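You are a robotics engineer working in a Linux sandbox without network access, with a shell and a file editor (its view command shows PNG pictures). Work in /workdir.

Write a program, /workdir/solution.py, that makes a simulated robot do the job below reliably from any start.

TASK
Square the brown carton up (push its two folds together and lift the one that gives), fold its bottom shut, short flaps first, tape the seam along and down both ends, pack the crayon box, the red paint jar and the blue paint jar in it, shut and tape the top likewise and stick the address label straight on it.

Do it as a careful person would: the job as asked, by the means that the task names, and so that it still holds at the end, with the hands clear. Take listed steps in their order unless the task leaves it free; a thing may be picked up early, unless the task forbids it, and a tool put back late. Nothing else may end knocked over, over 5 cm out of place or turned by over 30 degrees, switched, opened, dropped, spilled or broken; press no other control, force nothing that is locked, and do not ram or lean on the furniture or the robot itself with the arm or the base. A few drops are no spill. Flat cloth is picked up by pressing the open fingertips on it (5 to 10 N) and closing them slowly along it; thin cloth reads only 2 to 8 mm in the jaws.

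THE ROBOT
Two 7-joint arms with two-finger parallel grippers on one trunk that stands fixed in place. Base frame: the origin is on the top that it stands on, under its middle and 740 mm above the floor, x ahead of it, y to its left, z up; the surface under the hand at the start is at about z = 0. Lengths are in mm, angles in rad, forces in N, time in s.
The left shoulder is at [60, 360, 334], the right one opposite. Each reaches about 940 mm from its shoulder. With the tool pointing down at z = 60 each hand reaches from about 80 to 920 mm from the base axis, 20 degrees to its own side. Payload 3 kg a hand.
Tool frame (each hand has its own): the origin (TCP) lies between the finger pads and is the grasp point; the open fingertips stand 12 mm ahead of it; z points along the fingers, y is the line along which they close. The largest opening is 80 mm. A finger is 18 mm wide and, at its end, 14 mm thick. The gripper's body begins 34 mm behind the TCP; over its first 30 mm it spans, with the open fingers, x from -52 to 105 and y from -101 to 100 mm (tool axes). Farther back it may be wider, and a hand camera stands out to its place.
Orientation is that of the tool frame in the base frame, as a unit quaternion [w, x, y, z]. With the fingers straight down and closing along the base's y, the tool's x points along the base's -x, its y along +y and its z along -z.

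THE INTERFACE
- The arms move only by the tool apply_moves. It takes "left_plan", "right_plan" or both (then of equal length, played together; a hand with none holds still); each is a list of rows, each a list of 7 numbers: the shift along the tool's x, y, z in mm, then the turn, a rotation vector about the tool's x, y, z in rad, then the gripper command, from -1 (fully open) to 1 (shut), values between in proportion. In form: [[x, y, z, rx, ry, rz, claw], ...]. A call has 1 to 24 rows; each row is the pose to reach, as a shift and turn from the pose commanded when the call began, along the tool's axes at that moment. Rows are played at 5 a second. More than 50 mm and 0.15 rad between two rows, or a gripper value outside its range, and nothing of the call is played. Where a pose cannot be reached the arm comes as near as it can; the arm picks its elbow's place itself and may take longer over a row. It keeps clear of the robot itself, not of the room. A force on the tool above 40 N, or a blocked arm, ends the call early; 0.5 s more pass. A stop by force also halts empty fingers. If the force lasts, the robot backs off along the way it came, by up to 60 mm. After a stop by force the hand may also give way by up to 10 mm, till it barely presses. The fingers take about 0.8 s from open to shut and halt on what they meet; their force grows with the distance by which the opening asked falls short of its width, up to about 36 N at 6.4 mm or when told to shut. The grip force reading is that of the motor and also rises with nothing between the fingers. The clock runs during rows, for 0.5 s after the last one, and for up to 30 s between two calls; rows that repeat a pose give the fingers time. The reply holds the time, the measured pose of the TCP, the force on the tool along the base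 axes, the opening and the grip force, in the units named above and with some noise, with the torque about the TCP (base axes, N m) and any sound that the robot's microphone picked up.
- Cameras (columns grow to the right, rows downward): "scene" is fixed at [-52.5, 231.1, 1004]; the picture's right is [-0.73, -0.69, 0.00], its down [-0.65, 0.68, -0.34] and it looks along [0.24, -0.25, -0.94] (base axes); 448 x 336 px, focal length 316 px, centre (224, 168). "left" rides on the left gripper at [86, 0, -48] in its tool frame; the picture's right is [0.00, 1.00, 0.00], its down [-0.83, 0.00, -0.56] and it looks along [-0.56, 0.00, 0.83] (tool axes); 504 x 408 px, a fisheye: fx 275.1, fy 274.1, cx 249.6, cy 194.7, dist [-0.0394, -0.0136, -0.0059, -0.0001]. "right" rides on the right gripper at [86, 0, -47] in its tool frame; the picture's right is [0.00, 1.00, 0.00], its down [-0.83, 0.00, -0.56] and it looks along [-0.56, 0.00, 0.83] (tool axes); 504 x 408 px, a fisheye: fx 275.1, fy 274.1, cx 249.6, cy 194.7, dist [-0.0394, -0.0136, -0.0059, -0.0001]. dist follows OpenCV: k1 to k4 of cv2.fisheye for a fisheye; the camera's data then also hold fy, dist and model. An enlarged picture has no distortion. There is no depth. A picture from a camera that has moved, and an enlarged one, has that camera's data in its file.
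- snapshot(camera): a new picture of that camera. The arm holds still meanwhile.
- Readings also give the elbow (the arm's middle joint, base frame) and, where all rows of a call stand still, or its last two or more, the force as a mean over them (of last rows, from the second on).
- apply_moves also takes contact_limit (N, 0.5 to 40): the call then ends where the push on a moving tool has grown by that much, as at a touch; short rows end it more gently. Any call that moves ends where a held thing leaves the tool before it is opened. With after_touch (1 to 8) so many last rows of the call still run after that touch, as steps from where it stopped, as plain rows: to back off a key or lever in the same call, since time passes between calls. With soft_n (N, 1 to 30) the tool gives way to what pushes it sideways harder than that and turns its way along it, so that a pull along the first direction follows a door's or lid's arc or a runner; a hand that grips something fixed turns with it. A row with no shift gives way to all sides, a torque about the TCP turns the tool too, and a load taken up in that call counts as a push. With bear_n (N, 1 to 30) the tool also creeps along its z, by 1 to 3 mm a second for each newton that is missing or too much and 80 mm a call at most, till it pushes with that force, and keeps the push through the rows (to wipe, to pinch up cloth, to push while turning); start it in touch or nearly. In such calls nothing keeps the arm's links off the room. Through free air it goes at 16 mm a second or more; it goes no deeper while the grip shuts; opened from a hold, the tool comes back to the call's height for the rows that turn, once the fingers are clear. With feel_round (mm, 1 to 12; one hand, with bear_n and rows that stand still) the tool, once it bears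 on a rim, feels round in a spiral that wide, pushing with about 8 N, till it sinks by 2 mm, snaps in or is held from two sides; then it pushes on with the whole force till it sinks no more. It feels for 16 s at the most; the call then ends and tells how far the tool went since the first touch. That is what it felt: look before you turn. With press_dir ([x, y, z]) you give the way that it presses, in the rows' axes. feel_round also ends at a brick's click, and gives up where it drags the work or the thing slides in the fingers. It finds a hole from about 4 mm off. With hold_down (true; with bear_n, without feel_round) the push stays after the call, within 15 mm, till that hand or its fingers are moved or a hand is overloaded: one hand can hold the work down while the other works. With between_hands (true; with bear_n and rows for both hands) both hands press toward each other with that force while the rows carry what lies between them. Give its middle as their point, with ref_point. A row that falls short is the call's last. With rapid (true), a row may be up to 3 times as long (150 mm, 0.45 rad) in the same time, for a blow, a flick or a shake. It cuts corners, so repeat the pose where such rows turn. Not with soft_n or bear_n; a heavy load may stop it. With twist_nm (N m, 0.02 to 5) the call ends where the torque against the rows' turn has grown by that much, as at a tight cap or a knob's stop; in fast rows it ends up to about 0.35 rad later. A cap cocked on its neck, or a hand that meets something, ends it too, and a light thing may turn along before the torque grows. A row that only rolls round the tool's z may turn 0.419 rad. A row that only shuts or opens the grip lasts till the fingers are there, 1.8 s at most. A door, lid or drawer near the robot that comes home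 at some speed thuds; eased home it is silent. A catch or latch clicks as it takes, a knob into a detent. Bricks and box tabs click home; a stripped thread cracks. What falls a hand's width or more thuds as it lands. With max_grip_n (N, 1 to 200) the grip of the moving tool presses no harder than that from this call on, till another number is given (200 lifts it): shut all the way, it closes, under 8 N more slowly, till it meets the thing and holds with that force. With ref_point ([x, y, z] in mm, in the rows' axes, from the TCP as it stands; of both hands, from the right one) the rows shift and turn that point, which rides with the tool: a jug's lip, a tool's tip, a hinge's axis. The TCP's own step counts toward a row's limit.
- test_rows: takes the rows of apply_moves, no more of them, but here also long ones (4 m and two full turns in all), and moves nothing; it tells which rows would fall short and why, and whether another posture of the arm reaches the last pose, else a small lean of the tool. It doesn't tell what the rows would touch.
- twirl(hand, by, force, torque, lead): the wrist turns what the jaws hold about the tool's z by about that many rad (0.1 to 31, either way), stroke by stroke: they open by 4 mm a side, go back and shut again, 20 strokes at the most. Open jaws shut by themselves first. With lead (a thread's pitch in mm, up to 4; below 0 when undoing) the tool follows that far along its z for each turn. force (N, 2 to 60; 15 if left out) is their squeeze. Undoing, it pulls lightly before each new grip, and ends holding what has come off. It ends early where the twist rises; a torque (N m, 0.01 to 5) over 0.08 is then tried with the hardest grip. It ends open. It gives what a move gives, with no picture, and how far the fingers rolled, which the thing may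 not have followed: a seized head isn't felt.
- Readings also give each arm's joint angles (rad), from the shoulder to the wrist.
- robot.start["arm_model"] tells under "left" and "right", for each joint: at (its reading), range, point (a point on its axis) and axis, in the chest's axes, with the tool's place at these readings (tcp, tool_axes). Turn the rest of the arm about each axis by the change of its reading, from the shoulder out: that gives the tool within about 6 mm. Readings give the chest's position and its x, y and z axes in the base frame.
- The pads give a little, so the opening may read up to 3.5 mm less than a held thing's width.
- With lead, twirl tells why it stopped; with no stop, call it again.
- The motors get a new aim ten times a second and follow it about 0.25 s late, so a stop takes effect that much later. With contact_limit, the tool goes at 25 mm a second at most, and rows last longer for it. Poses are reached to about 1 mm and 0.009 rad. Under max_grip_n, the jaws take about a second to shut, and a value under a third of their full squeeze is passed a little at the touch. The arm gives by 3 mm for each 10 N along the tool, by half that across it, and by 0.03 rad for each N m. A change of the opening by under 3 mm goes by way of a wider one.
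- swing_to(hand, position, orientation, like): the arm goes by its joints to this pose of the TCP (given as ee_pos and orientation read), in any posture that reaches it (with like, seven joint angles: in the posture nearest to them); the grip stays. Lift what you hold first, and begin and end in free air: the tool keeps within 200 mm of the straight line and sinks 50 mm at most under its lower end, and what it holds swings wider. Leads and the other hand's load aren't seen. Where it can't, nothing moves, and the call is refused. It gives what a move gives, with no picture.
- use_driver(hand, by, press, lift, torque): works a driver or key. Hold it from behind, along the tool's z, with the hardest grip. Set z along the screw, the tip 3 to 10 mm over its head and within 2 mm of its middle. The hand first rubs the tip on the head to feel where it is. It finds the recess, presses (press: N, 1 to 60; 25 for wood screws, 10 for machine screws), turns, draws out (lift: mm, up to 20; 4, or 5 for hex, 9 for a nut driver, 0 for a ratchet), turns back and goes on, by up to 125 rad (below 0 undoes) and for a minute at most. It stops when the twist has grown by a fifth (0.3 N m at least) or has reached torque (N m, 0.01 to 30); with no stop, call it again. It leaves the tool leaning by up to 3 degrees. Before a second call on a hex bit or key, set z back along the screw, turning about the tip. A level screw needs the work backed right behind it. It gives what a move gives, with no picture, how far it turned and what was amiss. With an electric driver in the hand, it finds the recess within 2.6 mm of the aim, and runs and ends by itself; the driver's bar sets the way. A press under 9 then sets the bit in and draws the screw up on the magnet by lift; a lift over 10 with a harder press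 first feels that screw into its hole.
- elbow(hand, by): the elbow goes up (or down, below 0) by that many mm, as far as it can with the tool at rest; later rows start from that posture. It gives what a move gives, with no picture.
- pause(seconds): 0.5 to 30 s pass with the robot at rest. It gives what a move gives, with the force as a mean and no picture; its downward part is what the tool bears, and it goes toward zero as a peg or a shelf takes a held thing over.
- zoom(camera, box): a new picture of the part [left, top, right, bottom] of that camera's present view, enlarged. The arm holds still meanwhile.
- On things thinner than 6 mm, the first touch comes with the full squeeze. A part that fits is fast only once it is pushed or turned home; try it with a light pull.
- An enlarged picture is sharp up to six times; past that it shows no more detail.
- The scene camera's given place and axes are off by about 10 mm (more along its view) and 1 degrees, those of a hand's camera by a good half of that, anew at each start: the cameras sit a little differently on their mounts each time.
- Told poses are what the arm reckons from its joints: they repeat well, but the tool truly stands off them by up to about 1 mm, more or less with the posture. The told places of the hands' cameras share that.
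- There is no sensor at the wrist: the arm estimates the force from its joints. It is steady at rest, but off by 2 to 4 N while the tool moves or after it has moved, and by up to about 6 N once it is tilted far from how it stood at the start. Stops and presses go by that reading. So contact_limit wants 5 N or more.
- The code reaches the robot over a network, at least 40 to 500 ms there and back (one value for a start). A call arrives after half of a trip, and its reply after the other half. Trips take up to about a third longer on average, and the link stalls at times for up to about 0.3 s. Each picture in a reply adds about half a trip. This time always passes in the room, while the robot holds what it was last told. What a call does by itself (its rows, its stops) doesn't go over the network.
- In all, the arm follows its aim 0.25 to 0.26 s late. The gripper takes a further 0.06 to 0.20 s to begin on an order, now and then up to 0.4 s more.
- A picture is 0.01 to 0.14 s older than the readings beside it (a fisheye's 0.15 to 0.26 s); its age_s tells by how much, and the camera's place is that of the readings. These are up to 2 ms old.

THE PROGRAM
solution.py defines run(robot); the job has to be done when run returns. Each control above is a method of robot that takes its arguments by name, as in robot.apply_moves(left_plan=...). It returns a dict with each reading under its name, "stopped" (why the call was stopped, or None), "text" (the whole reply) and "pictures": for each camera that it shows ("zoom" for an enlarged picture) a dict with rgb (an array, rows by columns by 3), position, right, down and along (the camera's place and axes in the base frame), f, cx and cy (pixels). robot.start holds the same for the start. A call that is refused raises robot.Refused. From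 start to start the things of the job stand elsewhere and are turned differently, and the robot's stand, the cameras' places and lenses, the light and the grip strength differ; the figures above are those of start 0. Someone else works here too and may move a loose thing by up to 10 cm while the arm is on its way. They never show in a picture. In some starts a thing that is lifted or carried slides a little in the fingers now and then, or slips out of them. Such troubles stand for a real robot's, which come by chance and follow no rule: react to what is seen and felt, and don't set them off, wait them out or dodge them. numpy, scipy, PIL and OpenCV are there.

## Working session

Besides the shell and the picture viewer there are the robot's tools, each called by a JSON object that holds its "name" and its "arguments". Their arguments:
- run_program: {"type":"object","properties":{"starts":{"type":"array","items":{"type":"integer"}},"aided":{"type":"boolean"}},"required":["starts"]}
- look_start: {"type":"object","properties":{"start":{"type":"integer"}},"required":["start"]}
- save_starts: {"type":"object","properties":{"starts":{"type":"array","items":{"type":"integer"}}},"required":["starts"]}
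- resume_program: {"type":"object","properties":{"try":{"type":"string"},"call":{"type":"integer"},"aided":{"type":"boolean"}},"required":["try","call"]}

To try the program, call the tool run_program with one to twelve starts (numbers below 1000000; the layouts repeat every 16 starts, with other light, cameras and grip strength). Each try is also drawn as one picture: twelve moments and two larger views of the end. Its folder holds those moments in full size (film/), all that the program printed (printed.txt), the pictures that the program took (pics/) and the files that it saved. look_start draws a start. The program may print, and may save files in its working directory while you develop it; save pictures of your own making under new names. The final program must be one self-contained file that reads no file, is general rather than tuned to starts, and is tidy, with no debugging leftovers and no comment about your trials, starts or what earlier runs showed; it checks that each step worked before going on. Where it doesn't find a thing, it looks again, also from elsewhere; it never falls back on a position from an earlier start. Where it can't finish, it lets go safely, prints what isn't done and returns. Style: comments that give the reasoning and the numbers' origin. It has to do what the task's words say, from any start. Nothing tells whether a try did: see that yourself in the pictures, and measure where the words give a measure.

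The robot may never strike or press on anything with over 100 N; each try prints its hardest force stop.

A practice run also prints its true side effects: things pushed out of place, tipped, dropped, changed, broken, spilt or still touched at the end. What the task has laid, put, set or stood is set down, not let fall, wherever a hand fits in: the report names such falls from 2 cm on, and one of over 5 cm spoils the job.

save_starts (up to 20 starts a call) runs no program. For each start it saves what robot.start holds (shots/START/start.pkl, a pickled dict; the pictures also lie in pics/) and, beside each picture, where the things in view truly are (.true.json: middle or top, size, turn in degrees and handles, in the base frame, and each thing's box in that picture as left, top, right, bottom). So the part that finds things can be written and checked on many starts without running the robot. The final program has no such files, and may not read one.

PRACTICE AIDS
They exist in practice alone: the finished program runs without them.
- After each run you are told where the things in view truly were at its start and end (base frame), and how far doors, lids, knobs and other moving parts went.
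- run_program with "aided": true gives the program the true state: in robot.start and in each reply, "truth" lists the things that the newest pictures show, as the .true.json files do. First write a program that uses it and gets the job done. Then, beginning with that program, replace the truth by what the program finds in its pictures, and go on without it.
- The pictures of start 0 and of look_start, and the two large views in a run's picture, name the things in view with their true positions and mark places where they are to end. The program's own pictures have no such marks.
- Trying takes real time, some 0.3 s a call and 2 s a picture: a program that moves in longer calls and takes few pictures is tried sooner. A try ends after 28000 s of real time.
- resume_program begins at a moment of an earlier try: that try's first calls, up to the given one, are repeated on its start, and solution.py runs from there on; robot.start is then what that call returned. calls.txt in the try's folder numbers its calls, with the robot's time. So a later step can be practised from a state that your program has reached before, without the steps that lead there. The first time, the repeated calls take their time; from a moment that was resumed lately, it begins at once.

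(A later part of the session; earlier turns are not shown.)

```bash
cd /workdir && cat src/g_carton.py
```

```text
# ------------------------------------------------------------------ work on the carton
# The places are those at which both arms can do a step within their joints' ranges. At the last
# two the carton stands with its seam (its x) toward the left hand.

SQUARING_PLACE = flat_pose(478, -250, -90 * DEG)
TAPING_PLACE = flat_pose(457, -146, 104 * DEG)
PACKING_PLACE = flat_pose(443, -226, 108 * DEG)
END = {"left": 1, "right": -1}      # each hand's end of the seam
LOWER_CREASE = vec(30, 0, 4)        # of the flat carton, between its long and its short lower wall


def squaring_grip(angle, squeeze):
    """Both tools, in the flat carton's frame, when it has opened by `angle` degrees and each hand
    aims `squeeze` mm beyond its fold. The short wall that gives turns about its lower crease; from
    72 degrees on it stays and the other fold rises, or the carton would topple.
    A flat finger would lock the two layers together, so each hand leans and meets its fold with
    the fingertips' edge alone, at the crease's height."""
    wall = np.interp(angle, [0, 40, 80], [0, 40, 72])
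    left = LOWER_CREASE + turn(Y, (angle - wall) * DEG) @ vec(-200, 0, 0)
    right = LOWER_CREASE + turn(Y, -wall * DEG) @ vec(140, 0, 0)
    inward = unit(right - left) * squeeze
    opened = np.interp(angle, [8, 30], [0, 1])      # then the tips lie outside and under the creases
    left_lean = np.interp(angle, [40, 80], [10, 24])
    right_lean = np.interp(angle, [8, 40, 80, 140], [18, 0, 0, 48])
    return {"left": placed(down(np.pi, left_lean * DEG), (-9, 0, TIP), left + inward + opened * vec(-3, 0, -1)),
            "right": placed(down(np.pi, -right_lean * DEG), (9, 0, TIP), right - inward + opened * vec(3, 0, -4))}


def flap_paths(hand, kind, first, last):
    """Ways for a fingertip to push a flap from one angle to another (degrees), from the middle of
    the walls. Fingers cling to card, so the tip rolls on the flap at a fixed distance from the
    crease. Short flaps are pushed with one finger of the open hand, which can reach into the
    carton; long ones with the shut hand, leaning toward its own end to leave room for the other."""
    way, long = np.sign(last - first), kind == "long"
    radius, roll = ((60, 6) if way > 0 else (52, 0)) if long else ((48, 20) if way > 0 else (52, 20))
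    crease = pose(R=turn(Z, (1 - END[hand] + long) * np.pi / 2)) @ pose(HINGE[kind])
    paths = []
    for camera in (1, -1):
        R = turn(Y, roll * DEG) @ turn(X, long * 21 * DEG) @ axes(-Z, x=camera * Y)
        R = R if long else turn(Z, -camera * 15 * DEG) @ R
        inner = -np.sign(R[0, 1])
        corners = np.array([(x, inner * y, TIP) for x in (-9, 9) for y in ((-14, 14) if long else (40, 54))]) @ R.T
        flank = R @ vec(0, 0.32 * inner * (way if long else way > 0), -1)    # a finger's back tapers
        flank /= norm(flank[::2])
        path, before, r = [], None, radius
        for a in np.linspace(first, last, 1 + round(abs(last - first) / 8)) * DEG:
            along, facing = vec(-np.sin(a), 0, np.cos(a)), way * vec(np.cos(a), 0, np.sin(a))
            corner = corners[np.argmin(corners @ facing)]
            if flank @ facing > 0:      # the tip lies on the flap, else the flap's edge on the finger
                r += 0 if before is None else along @ (corner - before)
                touch = r * along
            else:
                touch = FLAP * along - (FLAP - r) * flank
            p, before = touch + 2 * facing - corner, corner
            p[1] = -20 * long - corners[:, 1].mean()
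            path.append(crease @ pose(p, R))
        paths.append(path)
    return paths


class CartonWork(Eyes):
    """Squares the carton, turns it and folds its flaps."""

    def __init__(self, robot):
        super().__init__(robot)
        self.carton = Carton(quarters=1, walls=2)       # flat, x toward the fold that gives

    def spot(self, thing, views, reach, spin):
        """Till the flaps lock them, the carton's walls give at every touch: fit their angle too."""
        if thing is self.carton and 45 < thing.shape["walls"] < 90:
            if MOCK: views = []  #DEV
            angles = range(65, 90, 3)
            supports = [fit(thing.variant(walls=a), views, self.others(thing), reach, spin * DEG)[1] for a in angles]
            if max(supports) >= thing.enough:
                thing.reshape(walls=angles[np.convolve(supports, (1, 3, 1), "same").argmax()])
            log("walls", thing.shape["walls"])  #DEV
        return super().spot(thing, views, reach, spin)

    def crowding(self, poses, shapes=None):
        """By how much the carton at these poses comes closer than 15 mm to the other things."""
        points = [p for shape in shapes or self.carton.marked for p, _ in shape.edges(12)]
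        others = self.others(self.carton) + self.frame[:3]
        return sum(max(0, 15 - min(other.distance(at(T, points)).min() for other in others)) for T in poses)

    # -------------------------------------------------------------- squaring

    def draw_out(self):
        """Slide the flat carton to where both hands reach its folds, under two pressed fingertips."""
        def lane(T):
            goals = [moved(SQUARING_PLACE, Y * d) for d in (0, 15, -15, 30, -30, 45)]
            lanes = [[T, moved(G, X * part * (T[0, 3] - G[0, 3])), G] for G in goals for part in (0, 0.3, 0.6, 0.85)]
            return min(lanes, key=lambda way: self.crowding(densify(way, 20, 0.1)))

        def paths(T):
            presses = [pose((-110, y, 9 + TIP), down(a * DEG)) for y, a in ((45, 90), (60, 135), (60, 45))]
            return [[moved(T @ P, Z * 110)] + [moved(W @ P, Z * 10) for W in lane(T)] for P in presses]

        for _ in range(4):
            self.grip("left", 80)
            path = self.reach_for(self.carton, "left", paths, fingers=False)
            goal = lane(self.carton.T)[-1]
            off, askew = gap(self.carton.T, goal)
            if off < 25 and askew < 13 * DEG:
                return
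            self.move("left", path[1])
            if self.touch("left", -Z * 22):
                self.follow(left=[self.arm["left"].aim], dwell=4, bear_n=10)
                sunk = Z * (self.arm["left"].aim - path[1])[2, 3]
                self.follow(left=[moved(T, sunk) for T in path[2:]], speed=90, spin=0.4, bear_n=10)
                self.carton.T = goal
            self.shift("left", Z * 110)
        raise Failed("the flat carton would not slide to the place for squaring")

    def open_carton(self, left_lift, right_lift):
        """Push the folds together and lift the one that gives; tells whether the carton opened.
        The lifts (mm) vary where the fingertips meet the folds."""
        def apart(T, hand, mm, up):
            return moved(T @ squaring_grip(2, -mm)[hand], Z * up)

        def paths(T):
            return {h: [[apart(T, h, 8, 110), apart(T, h, 8, 2)]
                        + [T @ squaring_grip(a, 0)[h] for a in (40, 80, 110, 136)]] for h in OTHER}

        def lead(*stages, speed=50, **limit):
            """Take both hands through stages, each an angle and a squeeze."""
            steps = [s for a, b in zip(stages, stages[1:]) for s in np.linspace(a, b, 4)[1:]]
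            grips = {h: [moved(T @ squaring_grip(*s)[h], Z * lift[h]) for s in steps] for h in OTHER}
            return self.follow(speed=speed, **grips, **limit)

        for hand in OTHER:
            self.grip(hand, 50)
        self.approach(self.carton, paths, fingers=False, least=-5)
        T, lift = self.carton.T, {"left": left_lift, "right": right_lift}
        # The edges must meet the creases within a millimetre, so each hand feels for the table.
        self.move_both(left=[apart(T, "left", 8, 4)], right=[apart(T, "right", 8, 1.5)], speed=70)
        for hand, arm in self.arm.items():
            if not self.touch(hand, -Z * 12, speed=5):
                raise Failed("the table was not felt beside the carton")
            lift[hand] += np.clip(at(arm.T, [(9, 0, TIP), (-9, 0, TIP)])[:, 2].min(), -2, 2)
            log("table", hand, at(arm.T, [(9, 0, TIP), (-9, 0, TIP)])[:, 2].min(), arm.force)  #DEV
        lead((2, -8), (2, -8), (2, -3), speed=20)
        for arm in self.arm.values():
            arm.aim = moved(arm.aim, Z * (arm.T - arm.aim)[2, 3])
        stopped = lead((2, -3), (2, 12))
        log("edges", at(inv(T) @ self.arm["left"].T, (-9, 0, TIP)), at(inv(T) @ self.arm["right"].T, (9, 0, TIP)), self.arm["left"].force - self.arm["right"].force)  #DEV
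        stopped = stopped or lead((2, 12), (8, 12), (14, 10), (20, 8), (28, 6))
        # Opened by 28 degrees the folds are 330 mm apart; lifted as one plank they stay 340.
        span = norm(at(self.arm["left"].T, (-9, 0, TIP)) - at(self.arm["right"].T, (9, 0, TIP)))
        log("span", span, self.arm["left"].force - self.arm["right"].force)  #DEV
        if MOCK: span = 330  #DEV
        if stopped or not 326 < span < 335:
            self.follow(right=[apart(T, "right", 4, 2)], left=[apart(T, "left", 4, 2)], speed=40)
            self.move_both(**{h: [apart(T, h, 12, 4), apart(T, h, 12, 110)] for h in OTHER})
            return False
        # The creases spring back by about 55 degrees, so they are bent on to their stop at 135.
        stopped = lead((28, 6), (40, 6), (60, 3), (80, 2), (110, 2), (128, 2))
        if not stopped:
            lead((128, 2), (136, 2), speed=10, contact_limit=8)
            self.rest(30)
        if stopped or lead((130, 2), (120, 0), (100, -1), (89, -1)):
            raise Failed("the carton stuck while it was squared")
        # It now leans on the left hand, which lowers it gently: a fall would knock it askew again.
        along, holding = T[:3, 0], self.arm["left"].aim
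        lowered = [about(at(T, LOWER_CREASE), T[:3, 1], -a * DEG) @ holding for a in (5, 10, 15.5)]
        self.shift("right", along * 50, speed=40)
        self.move("left", *lowered, moved(lowered[-1], -along * 25), speed=25)
        self.move_both(**{h: [moved(self.arm[h].aim, -END[h] * along * 25 + Z * 30)] for h in OTHER})
        self.carton.T = T @ flat_pose(-54, 0, np.pi)
        self.carton.reshape(quarters=-1, walls=81)      # the short flaps will press it wholly square
        return True

    def square(self):
        for lifts in ((-0.2, 0), (0.3, 0.5), (-0.2, -0.8), (-0.6, 0.8), (0.6, 0), (0, 1.5)):
            self.draw_out()
            if self.open_carton(*lifts):
                return
        raise Failed("the carton would not open")

    # -------------------------------------------------------------- carrying and turning

    def lifting_paths(self, T, goal, rolled_height=None, leans=(35, 22)):
        """Ways for the hands to press the end walls between their open fingers and take the carton
        from T to the goal; given the height of its middle afterward, with a quarter turn about the
        seam. The hands then begin leaning against that turn and end leaning with it. Walls that
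        are askew are pressed square on the way."""
        A = T @ pose(Z * self.carton.height)
        if rolled_height is None:
            B, lifted = goal @ pose(Z * self.carton.height), self.carton.height + 8
            holds = [(lean, 0, vec(0, 0, 10)) for lean in leans]
        else:
            B, lifted = goal @ pose(Z * rolled_height, turn(X, np.pi / 2)), 152     # flap tips swing at 140
            # Off the walls' middle, where the hands would else come too near the table.
            spot = {ON_FLAPS: vec(0, 0, 20), HALF_WIDE: vec(0, 0, 0), SHUT: vec(0, 15, 15)}[rolled_height]
            holds = [(lean, back, spot) for lean, back in ((41, 39), (42, 46), (45, 55))]
        way = [between(A, B, s) for s in np.linspace(0, 1, 7)]
        way = [A] + [moved(K, Z * (lifted - K[2, 3])) for K in way] + [B]
        askew = (self.carton.shape["walls"] - 90) * DEG * np.interp(range(len(way)), (1, 5), (1, 0))

        def path(end, lean, back, spot):
            tool = placed(turn(X, -back * DEG) @ down((1 - end) * np.pi / 2, lean * DEG), (-9, 0, TIP), spot)

            def off_wall(mm, slant=0.0):
                return pose(end * (HALF_LONG + mm) * X, turn(Y, slant)) @ tool

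            pressing = [K @ off_wall(-4.5, slant) for K, slant in zip(way, askew)]      # about 10 N
            return [A @ off_wall(mm, askew[0]) for mm in (45, 9)] + pressing + [B @ off_wall(mm) for mm in (4, 45)]

        return {hand: [path(END[hand], *hold) for hold in holds] for hand in OTHER}

    def carry(self, goal, rolled_height=None):
        for hand in OTHER:
            self.grip(hand, 60)
        paths = self.approach(self.carton, lambda T: self.lifting_paths(T, goal, rolled_height))
        apart = unit((np.array(paths["left"]) - paths["right"])[:, :3, 3])

        def lead(steps, closer, **how):
            """Go through these steps, each hand so many mm closer to the other; gives their squeeze."""
            self.move_both(**{h: [moved(paths[h][k], -END[h] * closer * apart[k]) for k in steps] for h in OTHER}, **how)
            return (self.arm["left"].force - self.arm["right"].force) @ apart[steps[-1]] / 2

        idle = lead([1], 0)
        for closer in (0, 1.5, 3, 4.5):
            if lead([2], closer, speed=25) - idle > 5.5:
                break
            if MOCK: break  #DEV
        else:
            lead([0], 0)
            raise Failed("the hands did not get hold of the carton")
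        log("squeeze", closer, (self.arm["left"].force - self.arm["right"].force) @ apart[2] / 2 - idle)  #DEV
        try:
            lead(range(3, len(apart) - 3), closer, speed=90, spin=0.5)
        except Failed:      # back the way they came, so as not to let it fall
            here = np.argmin([gap(P, self.arm["left"].T) @ vec(1, 200) for P in paths["left"]])
            lead(range(max(here, 2), 1, -1), closer, speed=50, spin=0.4)
            lead([0], 0)
            raise
        log("squeeze", closer, (self.arm["left"].force - self.arm["right"].force) @ apart[-3] / 2 - idle)  #DEV
        lead([-3], closer, speed=55)
        self.carton.T = goal
        lead([-2, -1], 0, speed=55)

    def best_place(self, places, shapes, carries):
        """The first of the places at which these shapes are clear of the other things and the
        carries(place) leave the arms 6 mm to spare; else the one that comes nearest to that."""
        rated = []
        for place in places:
            spare = 6 - self.crowding([place], shapes)
            for carry, hand in itertools.product(carries(place), OTHER):
                if spare > max((r[0] for r in rated), default=-99):
                    ways = self.choices(hand, self.lifting_paths(*carry)[hand], -99, skip=[self.carton], other=False)
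                    spare = min(spare, ways[0].margin if ways else -99)
            rated.append((spare, place))
            log("place", place[:2, 3], yaw_of(place) / DEG, spare)  #DEV
            if spare == 6:
                break
        return max(rated, key=lambda r: r[0])[1]

    def bring_to_taping(self, rolled_height=None):
        """Walls that are askew will turn back by half of that when the short flaps press them square."""
        place = TAPING_PLACE @ flat_pose(0, 0, min(90 - self.carton.shape["walls"], 12) / 2 * DEG)
        places = [moved(place, vec(x, y, 0)) for x, y in ((0, 0), (-8, 0), (-5, -18), (12, -15), (22, -25))]
        self.carry(self.best_place(places, Carton().marked, lambda T: [(self.carton.T, T, rolled_height)]),
                   rolled_height)

    def stand_bottom_up(self):
        self.bring_to_taping(ON_FLAPS)
        self.carton.reshape(quarters=0)

    def turn_over(self):
        """Two quarter turns, to a place with room for the spread flaps."""
        def rolls(place):
            if self.carton.shape["quarters"]:
                return [(self.carton.T, place, SHUT)]
            halfway = between(self.carton.T, place, 0.9)
            return [(self.carton.T, halfway, HALF_WIDE), (halfway, place, SHUT)]

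        places = [moved(PACKING_PLACE, vec(x, y, 0)) for x, y in ((0, 0), (10, -15), (10, -45), (10, -80), (-18, 10))]
        for _, goal, height in rolls(self.best_place(places, Carton(lower=90, short=-130, long=-100).marked, rolls)):
            self.carry(goal, height)
            self.carton.reshape(quarters=0 if height == SHUT else -1, short=0, long=0, lower=90)

    # -------------------------------------------------------------- flaps

    def fold(self, kind, last, stays, hold=0, **limit):
        """Push both flaps of a kind toward the angle `last` and hold them there for some seconds,
        after which they spring back to about `stays`. Tells whether they went far enough for that."""
        way = np.sign(last - self.carton.shape[kind])
        first = self.carton.shape[kind] - 14 * way

        def with_way_in(path, beside):
            """The finger comes down well outside a flap that leans outward, and then goes under it."""
            return [moved(path[0], beside + Z * 80), moved(path[0], beside)] + path

        def paths(T):
            C, outward = T @ pose(Z * self.carton.height), (8 * Y if kind == "long" else 16 * X) * (first < -30)
            return {h: [[C @ P for P in with_way_in(path, END[h] * outward)]
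                        for path in flap_paths(h, kind, first, last)] for h in OTHER}

        for hand in OTHER:
            self.grip(hand, 0 if kind == "long" else 80)
        chosen = self.approach(self.carton, paths, least=-8)
        self.move_both(**{h: chosen[h][:3] for h in OTHER}, speed=80)
        arcs = {h: chosen[h][2:] for h in OTHER}
        stopped = self.follow(**{h: arcs[h][1:] for h in OTHER}, speed=50, **limit)
        angles = np.linspace(first, last, len(arcs["left"]))
        here = np.argmin([gap(P, self.arm["left"].aim)[0] for P in arcs["left"]])
        log("fold", kind, last, stopped, angles[here], self.arm["left"].force, self.arm["right"].force); dev_state(self)  #DEV
        creased = (angles[here] - stays) * way > 30
        if creased and hold:
            self.rest(30 if stopped else hold)
        # Back along the same arc till the flaps have let go of the fingers, then up.
        free = np.abs(angles - (stays - 35 * way)).argmin() if creased else 0
        self.move_both(**{h: arcs[h][free:here + 1][::-1] + [moved(arcs[h][free], Z * 80)] for h in OTHER}, speed=90)
        if creased:
            self.carton.reshape(walls=90, **{kind: stays})
        return creased

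    def spread_flaps(self):
        """Fold the top flaps outward: upright, they would keep the hand from reaching the floor."""
        for kind, last, stays in (("short", -152, -77), ("long", -118, -51)):
            if self.carton.shape[kind] != stays and not self.fold(kind, last, stays):
                raise Failed("the top flaps would not fold outward")
        self.park("right")

    def short_flaps_lie(self):
        """A flap that lies over the opening is three times as bright as the gap beside it or more."""
        lid, steps = self.carton.T @ pose(Z * (self.carton.height + HINGE["short"][2] + 2)), []
        for view, end in itertools.product([self.view(hand) for hand in OTHER], END.values()):
            eye, light = view.T[:3, 3], []
            for xs in (np.arange(50, 76, 5), np.arange(-12, 13, 5)):
                p = grid(lid, end * xs, np.arange(-50, 51, 10))
                shown = view.sees(p) & (self.carton.entry(eye, unit(p - eye)) > norm(p - eye) - 3)
                light.append(view.colour(p, view.logarithms())[shown, 0])
            if min(map(len, light)) > 10:
                steps.append(np.median(light[0]) - np.median(light[1]))
        log("lie", steps)  #DEV
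        if MOCK: return True  #DEV
        return all(step > 0.55 for step in steps)

    def shut_flaps(self, depth, hold):
        """The short flaps are creased far into the carton, so that they spring back to level and
        no further; if one stands any higher, the long flaps catch on its edge."""
        for _ in range(4):
            before = self.carton.shape["short"]
            if not self.fold("short", depth, 90, hold, contact_limit=30):
                continue
            if not self.short_flaps_lie():
                self.carton.reshape(short=max(min(before, 0) - 20, -110))
            elif self.fold("long", 94, 47, 12, contact_limit=18):
                return
            else:
                self.carton.reshape(short=75, long=max(self.carton.shape["long"], -20))
                depth, hold = min(depth + 6, 164), 30
        raise Failed("the flaps would not fold shut")
```

```bash
cd /workdir && cat src/h_tape.py src/i_job.py
```

```text
# ------------------------------------------------------------------ taping

GUN_GRIP = pose((-42, -19, 31), turn(Y, -30 * DEG) @ axes(-Z, x=X))     # next to the gun's centre of mass
GUN_BALLS = np.array([(x, -19, 29, r) for x, r in ((-142, 29), (-110, 20), (-80, 18))]
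                     + [(*(vec(*HUB, 28) + 30 * level(k * np.pi / 3)), 34) for k in range(6)]
                     + [(105, -30, 28, 28), (137, -45, 15, 19), (137, -45, 40, 19)])
HANDLE = 22.0                                   # its width in the jaws
GUN_ASIDE = flat_pose(250, -550, 10 * DEG)      # within easy reach, out of the carton's way

# The roller's way: along the seam and above the top (mm), and how far the gun's nose points down
# (degrees). Tape sticks only where the roller, 11 mm in radius, presses with some 6 N, so the way
# runs as far inside the carton as the arm gives at that force: 6.5 mm on the walls, 3.5 on the
# top. It rounds the corners in the air, where the roller would catch. The gun turns as it goes, so
# that only the roller touches; turned back at the end, its blade meets the wall and cuts.
TO_NEAR_WALL = [(-170, -20, 50), (-120, -34, 50)]
NEAR_WALL = [(-108, -34, 50), (-108, -3, 50)]
NEAR_CORNER = [(-112, 8, 50), (-109, 16, 55), (-99, 17, 72)]
TOP_BEGIN = [(-93, 8, 76), (-68, 8, 85), (-40, 8, 88)]
TOP_REST = [(0, 7, 120), (60, 6, 130), (98, 6, 130), (110, 8, 130), (118, 6, 142), (120, -8, 155)]
FAR_WALL = [(108, -8, 155), (108, -42, 155)]
CUT = [(109, -42, 140), (110, -42, 134), (112, -42, 130), (113, -42, 127), (114, -42, 124), (115, -42, 120)]
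AWAY = [(135, -38, 130), (150, -35, 134)]


def carried(balls, grip):
    """Spheres of a thing's frame, in the frame of the tool that holds it at `grip`."""
    return np.column_stack([at(inv(grip), balls[:, :3]), balls[:, 3]])


def closing_path(camera):
    """From the middle of the top: the open hand comes down astride the two long flaps, which stand
    half open, and shuts as it sinks, so that each finger stays 60 mm from its flap's crease."""
    R = turn(Y, 15 * DEG) @ axes(-Z, x=camera * X)
    path = []
    for a in vec(45, 55, 65, 75, 85, 90) * DEG:
        inward, up = 60 * np.sin(a) - 4 * np.cos(a), 60 * np.cos(a) + 4 * np.sin(a) - 2
        path.append((placed(R, (9 * camera, 0, TIP), (60, 0, up)), 2 * (70 - inward)))
    first, (last, shut) = path[0][0], path[-1]
    return [(moved(first, Z * 90), 80), (first, 80)] + path + [(moved(last, -Z * 6), shut)]


class TapeWork(CartonWork):
    """Tapes the carton's upper seam: the right hand leads the gun, the left holds the carton."""

    def __init__(self, robot):
        super().__init__(robot)
        self.gun, self.gun_home, self.hub_at_grasp = tape_gun(), None, None

    def top(self, T=None):
        return (self.carton.T if T is None else T) @ pose(Z * (self.carton.height + SHUT))

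    def within_reach(self, T):
        """The pose beside T at which the gun can be held. The middle of the hand, which reaches
        101 mm to either side, must stay 208 mm from the axis of the arm's foot."""
        def shortfall(U):
            return max(0, 208 - norm((at(U @ GUN_GRIP, -65 * Z) - self.arm["right"].chain.shoulder)[:2]))
        return min((T @ pose(Y * side * d) for d in range(0, 25, 4) for side in (-1, 1)), key=shortfall)

    def gun_paths(self, T):
        """Near the arm's foot the hand has to come in from farther out."""
        G = self.within_reach(T) @ GUN_GRIP
        return [[moved(G, d), moved(G, Z * 45), G] for d in ((60, -60, 100), (100, -30, 100), (30, -100, 100))]

    def hub_in_hand(self):
        """Where the held gun's hub is seen, in the tool frame; None if it is far from its place."""
        arm, view = self.arm["right"], self.view("right")
        view.robot = []
        hub = Thing("hub", [RED], [Post(HUB, 36, 53.9, 54.1)], T=arm.T @ inv(GUN_GRIP))
        T, support = fit(hub, [view], [], 12, 0, hub.T[:3, [2, 0, 1]])      # the jaws leave it two ways to slide
        log("hub", support, (inv(hub.T) @ T)[:3, 3]); dev_held(self, "right")  #DEV
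        if MOCK: return np.zeros(3)  #DEV
        return at(inv(arm.T) @ T, (*HUB, 54)) if support > 0.2 else None

    def gun_has_slid(self):
        hub = self.hub_in_hand()
        return hub is None or self.hub_at_grasp is None or norm(hub - self.hub_at_grasp) > 5

    def take_gun(self):
        """If the gun lies too near the arm's foot, the inner finger draws it out as the jaws shut."""
        self.grip("right", 80)
        path = self.reach_for(self.gun, "right", self.gun_paths, least=-8, fingers=False)
        if self.gun_home is None:
            self.gun_home = self.gun.T
        self.move("right", *path[1:], speed=70)
        self.follow(right=[(path[-1], opening) for opening in np.linspace(80, HANDLE, 10)])
        self.gun.T = path[-1] @ inv(GUN_GRIP)
        self.take("right", self.gun, HANDLE, carried(GUN_BALLS, GUN_GRIP))
        self.hub_at_grasp = self.hub_in_hand()
        self.move("right", *path[1::-1], speed=70)

    def put_gun(self, place):
        if not self.arm["right"].held:
            self.take_gun()
        paths = self.gun_paths(moved(place, Z * 1.5))       # the gun sags by that much in the grip
        path = paths[self.travel("right", *paths, least=-8, fingers=False, load=NO_LOAD)]
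        self.move("right", path[1], speed=70)
        self.follow(right=path[2:], speed=40, contact_limit=15)
        self.let_go("right", 46, self.within_reach(place))
        self.move("right", *path[1::-1])
        self.find(self.gun, ["right"])

    def return_gun(self):
        self.put_gun(self.gun_home)
        off, askew = gap(self.gun.T, self.gun_home)
        if off > 36 or askew > 15 * DEG:
            raise Failed("the tape gun does not lie where it was found")

    def lay_tape(self):
        """Lay one strip; tells whether it was heard to unroll all the way and to be cut."""
        arm, roller = self.arm["right"], at(inv(GUN_GRIP), ROLLER)

        def poses(way, offset=(0, 0, 0)):
            return [self.top() @ placed(turn(Y, a * DEG) @ axes(Y, x=X), ROLLER, vec(s, 0, z) + offset) @ GUN_GRIP
                    for s, z, a in way]

        def press(way, inward, depth):
            """Begin a way, and give the offset to it at which the arm gives by `depth`. A weak grip
            gives as well: the handle pries the jaws open, by 1 mm for some 5 mm at the roller."""
            offset = np.zeros(3)
            for _ in range(3):
                self.move("right", *poses(way[:1], offset), speed=30)
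                give = (at(arm.aim, roller) - at(arm.T, roller)) @ self.carton.T[:3, :3] @ inward
                missing = depth - give - 5 * max(0, arm.width - unloaded)
                log("press", way[0], offset, missing, arm.force @ self.carton.T[:3, :3], arm.width)  #DEV
                if MOCK: return offset  #DEV
                if abs(missing) < 1.4:
                    break
                offset = offset + inward * np.clip(0.8 * missing, -4, 2.5)
            return offset

        def roll(way, offset):
            self.heard = []
            self.move("right", *poses(way, offset), speed=40)
            log("rolled", way[-1], at(inv(self.top()) @ arm.T, roller), arm.force @ self.carton.T[:3, :3], self.heard)  #DEV
            return "rip" in self.heard

        def closing(T):
            return [[(self.top(T) @ P, opening) for P, opening in closing_path(camera)] for camera in (1, -1)]

        def at_edge(lean):
            edge = self.top() @ placed(down(-np.pi / 2, lean * DEG), (9, 0, TIP), (55, -65, 0))
            return [moved(edge, Z * 30), moved(edge, -Z * 7.5)]     # 17 N, or the gun turns the carton

        first, second = TO_NEAR_WALL + NEAR_WALL + NEAR_CORNER + TOP_BEGIN, TOP_REST + FAR_WALL + CUT + AWAY
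        beside = {"skip": [self.carton], "other": False, "least": -6}
        self.park("left")
        if arm.held:
            self.put_gun(GUN_ASIDE)     # to take it anew after a mishap
        self.take_gun()
        self.grip("left", 80)
        self.travel("right", poses(first + second), **beside)
        holding = self.reach_for(self.carton, "left", closing, extra=[self.swept("right", poses(first))], **beside)
        self.move("left", *holding[:2], speed=90)
        self.move("left", *holding[2:], speed=40)
        log("holding", self.arm["left"].force)  #DEV
        if self.gun_has_slid():
            raise Failed("the tape gun slid in the fingers")
        unloaded = arm.width
        self.move("right", *poses(TO_NEAR_WALL), speed=70)
        sound = [roll(NEAR_WALL + NEAR_CORNER, press(NEAR_WALL, X, 6.5))]
        offset = press(TOP_BEGIN, -Z, 3.5)
        sound.append(roll(TOP_BEGIN, offset))
        # This much tape holds the flaps, so the left hand can clear the seam and hold the top's edge.
        self.carton.reshape(long=90)
        edges = [at_edge(lean) for lean in (40, 37, 33)]
        beside.update(extra=[self.swept("right", poses(second))], least=-40)    # a begun strip must be ended
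        ways = self.choices("left", edges, **beside)
        holding = edges[ways[0].number if ways else -1]
        self.move("left", moved(self.arm["left"].aim, Z * 30), (holding[0], 70))
        self.travel("left", holding, **beside)
        self.move("left", holding[1], speed=30)
        log("holding", self.arm["left"].force)  #DEV
        sound.append(roll(TOP_REST, offset))
        offset = press(FAR_WALL, -X, 6.5)
        sound.append(roll(FAR_WALL, offset))
        self.heard = []
        for P in poses(CUT, offset):
            if "snap" not in self.heard:
                self.move("right", P, speed=30)
        sound.append("snap" in self.heard)
        self.move("right", *poses(AWAY), speed=70)
        self.move("left", holding[0])
        self.park("left")
        log("sound", sound)  #DEV
        return all(sound)

    def tape_shows(self):
        """Whether orange tape is seen all along the seam and down both ends: each hand looks at its
        own end, and compares the middle of the seam with the bare card to both sides."""
        views = [view for hand, end in END.items()
                 for view in self.look(hand, at(self.top(), (end * 230, 30, 190)), at(self.top(), (end * 70, 0, 0)))]
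        if len(views) < 2 or not self.spot(self.carton, views, 30, 12):
            return False
        across, shares = vec(-48, -42, -12, 0, 12, 42, 48), []
        for view, end in zip(views, END.values()):
            dev_dump(f'tape{_CALLS[0]}_{end}', (view, self.top(), end))  #DEV
            wall = self.top() @ pose(end * HALF_LONG * X, turn(Y, np.pi / 2))
            for points in (grid(wall, np.arange(8, 37, 4), across), grid(self.top(), end * np.arange(0, 97, 4), across)):
                tint = view.colour(points, view.logarithms()) @ ORANGE
                step = tint[2:5].mean(0) - np.median(tint[[0, 1, 5, 6]], 0)
                shares.append(np.mean(step > 0.25))
                log("tape", end, step.round(1).tolist())  #DEV
        if MOCK: return True  #DEV
        return min(shares) > 0.8

    def tape(self, put_away):
        """Glare can hide tape from the camera, so a strip that sounded right is trusted as well."""
        sounded = self.lay_tape()
        self.insist(put_away)
        if not (self.tape_shows() or sounded):
            raise Failed("the tape did not stick all along the seam")

# ------------------------------------------------------------------ packing, the label, and the whole job

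# Where the cameras first look from, at what, and how they are turned. The views overlap and are
# turned differently, as calibrate needs.
STATIONS = {"left": [((380, 230, 360), (300, 150, 0), 90), ((330, 120, 420), (380, -40, 0), 200),
                     ((280, 20, 380), (240, 0, 0), 150), ((295, 210, 345), (150, 140, 0), 60)],
            "right": [((300, -250, 400), (180, -260, 0), 90), ((320, -430, 420), (380, -330, 0), 20),
                      ((330, -560, 380), (200, -500, 0), 120), ((380, -600, 380), (330, -560, 0), 170)]}
LEAFLET_ASIDE = flat_pose(515, -835, -90 * DEG)     # the table is bare at its far right
FLOOR = 8.0                                         # of the carton: two layers of card

# How an item is held and stowed. The hand is too long for the carton, so it goes in rolled toward
# one end and leaning over one side, and stands the item on its lower edge. The short flaps will
# sweep through both ends of the carton: the low box may lie there, the jars must keep to the middle.
#   width, height: the item's; pinch: where the fingertips come, in the item's frame;
#   turns: how the hand may stand to it; slot: its middle's pose in the carton just before it is let go.
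Stowage = collections.namedtuple("Stowage", "width height pinch turns slot")
BOX_STOWAGE = Stowage(52, 22, (0, 30, 9), (0, 180), pose((-32, 5, 36), turn(Y, 22 * DEG) @ turn(X, 10 * DEG)))
JAR_STOWAGES = [Stowage(48, 40, (0, 3, 23), range(0, 360, 45),
                        pose((12, 29 * side, 39.5), turn(Z, (90 - 61 * side) * DEG) @ turn(Y, -12 * side * DEG)))
                for side in (1, -1)]

LABEL_BALLS = np.array([(x, y, -2, 12) for x in (-35, 0, 35) for y in (-22, 0, 22)], float)
PINCH = -33.0       # the fingertips' x on the label: the less of its glue they touch, the better
# Ways of the pinched point, as x and z from the label's middle. When the label is laid, its free
# end meets the carton first; then it bends down flat as the hand sinks.
PEEL = [(-75, 60), (-55, 0), (PINCH, 0), (-31, 15), (-22, 40), (-5, 70), (20, 110)]
LAY = [(-10, 95), (-10, 62), (-20, 50), (-25.5, 40), (-29, 30), (-30.5, 24)]
WITHDRAW = [(-39, 30), (-65, 34), (-105, 70)]


def label_grip(swing):
    """The tool on the label: one finger above, one below, turned by `swing` degrees in its plane."""
    return placed(turn(Z, swing * DEG) @ axes(X, x=Y), (0, 0, TIP), PINCH * X)


def label_tilt(pitch, x=PINCH, z=0.0):
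    """The label tipped down by `pitch` degrees about its pinched point, with that point at x, z.
    The wrist can't point level, so the label is always held tipped."""
    return placed(turn(Y, pitch * DEG), PINCH * X, (x, 0, z))


class Job(TapeWork):

    def __init__(self, robot):
        super().__init__(robot)
        self.leaflet, self.board, self.label = leaflet(), goods_board(), label()
        self.feeder = Thing("label feeder", [], [FEEDER])
        self.items = dict(zip([crayon_box(), jar("red paint jar", RED), jar("blue paint jar", BLUE)],
                              [BOX_STOWAGE] + JAR_STOWAGES))
        self.leaflet_home = None

    def survey(self):
        """Calibrate both hand cameras and find everything, each thing in its part of the table.
        Till then the arms stay above the height of whatever may stand there."""
        self.things = []
        self.unseen = [Block((430, -450, 0), (722, 110, 275)), Block((-100, -700, 0), (722, 400, 130))]
        self.follow(**{h: [moved(arm.aim, Z * max(0, 350 - arm.aim[2, 3]))] for h, arm in self.arm.items()})
        views = {hand: self.calibrate(hand, STATIONS[hand]) for hand in ("right", "left")}

        def locate(thing, hands, x, y, z, yaw, reach, spin):
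            thing.T = flat_pose(x, y, yaw * DEG, z)
            if not self.spot(thing, [view for hand in hands for view in views[hand]], reach, spin):
                self.search(thing, hands, reach + 60, min(spin + 30, 90))
            self.things.append(thing)

        locate(self.leaflet, ["right", "left"], 510, -165, 0, -90, 150, 30)
        locate(self.carton, ["right", "left"], 150, -200, 0, -90, 180, 50)
        locate(self.gun, ["right"], 170, -540, 0, 10, 160, 60)
        locate(self.label, ["left"], 30, 160, 75, 0, 110, 50)
        for item in self.items:
            locate(item, ["left"], 310, 120, BOARD_TOP, 0, 230, 90)
        locate(self.board, ["left"], *np.mean([item.T[:2, 3] for item in self.items], 0), 0, 0, 80, 90)
        self.feeder.T = self.label.T
        self.things.append(self.feeder)
        self.unseen = []
        self.park("left")

    # -------------------------------------------------------------- the leaflet

    def move_leaflet(self, goal):
        """Pinch the leaflet's upper edge and carry it just above the table. The hand first stops in
        front of that edge, from where its camera sees the face."""
        def way_in(camera):
            edge, R = LEAFLET_FACE @ pose((0, 1, 293)), turn(Y, -35 * camera * DEG) @ axes(-Z, x=camera * X)
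            return [edge @ pose(R=turn(X, a * DEG) @ R) @ pose(-Z * d) for a, d in ((45, 110), (12, 45), (0, 0))]

        def paths(T):
            return [[T @ P for P in way_in(c)] + [goal @ P for P in way_in(c)[::-1]] for c in (1, -1)]

        self.grip("right", 50)
        path = self.reach_for(self.leaflet, "right", paths, least=-8)
        if self.leaflet_home is None:
            self.leaflet_home = self.leaflet.T
        self.move("right", *path[1:3], speed=90)
        self.take("right", self.leaflet, 3.5)
        self.follow(right=[moved(path[2], Z * 4), moved(path[3], Z * 4), path[3]])
        short = self.arm["right"].aim @ inv(path[3])        # of the goal, if the arm was stopped
        self.let_go("right", 50, short @ goal)
        self.move("right", *[short @ P for P in path[4:]])
        self.find(self.leaflet, ["right"])
        off, askew = gap(self.leaflet.T, goal)
        if off > 25 or askew > 12 * DEG:
            raise Failed("the leaflet did not stay where it was put")

    def return_leaflet(self):
        self.park("left")
        self.move_leaflet(self.leaflet_home)

    def clear_place(self):
        """Take the carton toward the robot, off the leaflet's place."""
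        home = leaflet()
        home.T = self.leaflet_home
        self.things.append(home)
        places = [min((flat_pose(x, y, a * DEG) for x in range(340, 229, -10)), key=lambda T: self.crowding([T]))
                  for y in (-130, -160, -100, -190, -70) for a in (100, 115)]
        places = [T for T in places if home.distance(at(T @ inv(self.carton.T), self.carton.edges(12)[0])).min() > 10]
        self.things.remove(home)
        self.carry(self.best_place(places, self.carton.marked, lambda T: [(self.carton.T, T)]))

    # -------------------------------------------------------------- packing

    def at_carton(self, thing):
        """Whether the thing lies in or on the carton."""
        return (np.abs(at(inv(self.carton.T), thing.T[:3, 3])[:2]) < (HALF_LONG - 20, HALF_WIDE - 20)).all()

    def pack(self, item):
        how = self.items[item]
        grip = placed(turn(X, 22 * DEG) @ axes(-Z, x=Y), (0, 0, TIP), how.pinch)
        balls = np.array([(0, y, 26, 26) for y in (-how.pinch[1], how.pinch[1])], float)

        def stowing(T):
            end = T @ how.slot @ pose(-Z * how.height / 2) @ grip
            return [[moved(end, Z * 150), moved(end, Z * 60), end]]

        def picking(T):
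            grips = [T @ pose(R=turn(Z, a * DEG)) @ grip for a in how.turns]
            return [[moved(G, Z * 90), G, moved(G, Z * 70)] + stowing(self.carton.T)[0] for G in grips]

        if self.arm["left"].held:
            self.travel("left", *stowing(self.carton.T), skip=[self.carton], least=-8)
        elif not self.at_carton(item):
            self.grip("left", 72)
            path = self.reach_for(item, "left", picking, skip=[item, self.board, self.carton], least=-3)
            self.move("left", *path[:2], speed=80)
            self.take("left", item, how.width, carried(balls, grip))
            self.move("left", path[2], speed=100)
            self.move("left", moved(between(path[2], path[3], 0.4), Z * 0.6 * (path[3] - path[2])[2, 3]), path[3])
        if self.arm["left"].held:
            if not self.find(self.carton, ["left"]):
                self.travel("left", *stowing(self.carton.T), skip=[self.carton], least=-8)
            dev_held(self, "left")  #DEV
            above, inside, end = stowing(self.carton.T)[0]
            self.move("left", above, inside)
            self.touch("left", -Z * 66, speed=20)
            resting = self.carton.T @ how.slot
            self.let_go("left", how.width + 8, flat_pose(*resting[:2, 3], yaw_of(resting), FLOOR))
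            self.move("left", above, speed=100)
            self.find(item, ["left"])
        log("item at", at(inv(self.carton.T), item.T[:3, 3]))  #DEV
        if not self.at_carton(item):
            raise Failed(f"the {item.name} is not in the carton")
        self.things.remove(item)

    # -------------------------------------------------------------- the label

    def label_place(self):
        """On the long flap nearer to the robot, along the seam."""
        return self.top() @ flat_pose(0, HALF_WIDE / 2, np.pi)

    def over_label(self, x, z, y=0):
        """The right tool, with the edge of its fingertips at this point of the label's place."""
        return self.label_place() @ placed(down(0, 25 * DEG), (9, 0, TIP), (x, y, z))

    def peel_label(self):
        """Pinch the end that overhangs the feeder, and draw it up and over."""
        holds = list(itertools.product((38, 44), (25, 10, -10)))

        def paths(T):
            return [[T @ label_tilt(pitch, *p) @ label_grip(swing) for p in PEEL] for pitch, swing in holds]

        self.grip("left", 24)
        self.park("right")
        path = self.reach_for(self.label, "left", paths, skip=[self.label, self.feeder])
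        grip = label_grip(holds[np.argmin([gap(other[0], path[0])[1] for other in paths(self.label.T)])][1])
        self.move("left", *path[:3], speed=50)
        self.follow(left=[(moved(path[2], Z * 3), 0)], speed=5, dwell=5)    # the end bends up in the jaws
        for T in path[3:]:      # a call for each, since the robot may stop as the label settles in the jaws
            self.follow(left=[T], speed=40)
        self.take("left", self.label, 0.3, carried(LABEL_BALLS, grip))
        self.arm["left"].held_at = grip

    def lay_label(self):
        """The left hand lays the label down, and lets go while the right one holds it there."""
        arm = self.arm["left"]

        def poses(steps):
            return [self.label_place() @ label_tilt(45, *p) @ arm.held_at for p in steps]

        self.travel("left", poses([(-60, 130)] + LAY), load=NO_LOAD, least=-5, fingers=False)
        self.grip("right", 80)
        self.reach_for(self.carton, "right", lambda T: [[self.over_label(*p) for p in ((105, 170), (30, 30), (30, 0))]],
                       least=-5)
        self.move("left", *poses(LAY[:1]))
        # The right camera faces the label, and sees whether it has turned in the jaws.
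        view, hanging = self.view("right"), label()
        view.robot, hanging.T = [], arm.T @ inv(arm.held_at) @ label_tilt(4)    # it droops that much
        seen, support = fit(hanging, [view], [], 10, 15 * DEG, hanging.T[:3, :3])
        log("hanging", support, (inv(hanging.T) @ seen)[:3, 3], yaw_of(inv(hanging.T) @ seen) / DEG); dev_dump("hang", (hanging, view, seen))  #DEV
        if support > 0.6:
            arm.held_at = about(PINCH * X, Z, -yaw_of(inv(hanging.T) @ seen)) @ arm.held_at
        for T in poses(LAY):
            self.follow(left=[T], speed=30)
        self.move("right", (self.over_label(90, 80), 24), self.over_label(30, 30), self.over_label(30, 6), speed=80)
        self.follow(right=[self.over_label(30, -3)], speed=20)
        self.let_go("left", 12, self.label_place())
        self.things.remove(self.label)
        self.move("left", *poses(WITHDRAW[:2]), speed=20)
        self.move("left", *poses(WITHDRAW[2:]))
        self.move("right", self.over_label(30, 15))

    def place_label(self):
        if self.at_carton(self.label):
            return
        if not self.arm["left"].held:
            self.peel_label()
        self.lay_label()

    def press_label(self):
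        """Press the label on all over, and see that it lies straight."""
        self.park("left")
        self.grip("right", 24)
        for x in (38, 12, -14, -40):
            self.move("right", *[self.over_label(x, z, y) for y in (-8, 8) for z in (8, 2, -3, 8)], speed=50)
        self.move("right", (self.over_label(50, 80), 80))
        if not self.spot(self.label, [self.view("right")], 30, 20):
            raise Failed("the label is not seen on the carton")
        log("label", gap(self.label.T, self.label_place())[0], gap(self.label.T, self.label_place())[1] / DEG)  #DEV
        if gap(self.label.T, self.label_place())[1] > 6 * DEG:
            raise Failed("the label sticks askew")

    # -------------------------------------------------------------- the order of the work

    def steps(self):
        """What there is to do: its name, the action and that action's arguments."""
        return [("find the things", self.survey),
                ("move the leaflet aside", self.move_leaflet, LEAFLET_ASIDE),
                ("square the carton", self.square),
                ("stand it bottom up", self.stand_bottom_up),
                ("fold the bottom shut", self.shut_flaps, 156, 3),
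                ("tape the bottom", self.tape, lambda: self.put_gun(GUN_ASIDE)),
                ("turn the carton over", self.turn_over),
                ("spread the top flaps", self.spread_flaps),
                *[(f"pack the {item.name}", self.pack, item) for item in self.items],
                ("fold the top shut", self.shut_flaps, 160, 15),
                ("bring the carton to the taping place", self.bring_to_taping),
                ("tape the top and put the gun back", self.tape, self.return_gun),
                ("lay the label on", self.place_label),
                ("press the label on", self.press_label),
                ("take the carton off the leaflet's place", self.clear_place),
                ("put the leaflet back", self.return_leaflet)]

    def set_down(self, hand):
        """Lower what the hand holds till it rests, over bare table if it can get there, and let go."""
        arm = self.arm[hand]
        lying = arm.held.T @ arm.held_at
        spots = [pose((x, y, lying[2, 3] - arm.held.T[2, 3]), lying[:3, :3])
                 for x in (300, 420, 540) for y in END[hand] * vec(60, 200, 480)]
        with contextlib.suppress(Failed):
            self.travel(hand, *[[moved(T, Z * 100), moved(T, Z * 30)] for T in spots])
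        self.touch(hand, -Z * arm.aim[2, 3], speed=25)
        self.let_go(hand, 80, arm.T @ inv(arm.held_at))

    def clear_hands(self):
        for hand, arm in self.arm.items():
            with contextlib.suppress(Failed):
                if arm.held:
                    self.set_down(hand)
                self.rise(hand)
                self.park(hand)


def run(robot):
    job = Job(robot)
    undone = []
    for name, *action in job.steps():
        # Till the carton is sealed, each step needs the ones before it; the rest is worth doing anyway.
        if undone and not job.carton.shape["lower"] == job.carton.shape["long"] == 90:
            undone.append(name)
            continue
        try:
            dev_step(job, name)  #DEV
            job.insist(*action)
        except (Failed, robot.Refused) as why:
            print(f"Could not {name}, as {why}.")
            undone.append(name)
            job.clear_hands()
    job.clear_hands()
    print(f"Not done: {'; '.join(undone)}." if undone else "The carton is packed, taped and labelled.")
```

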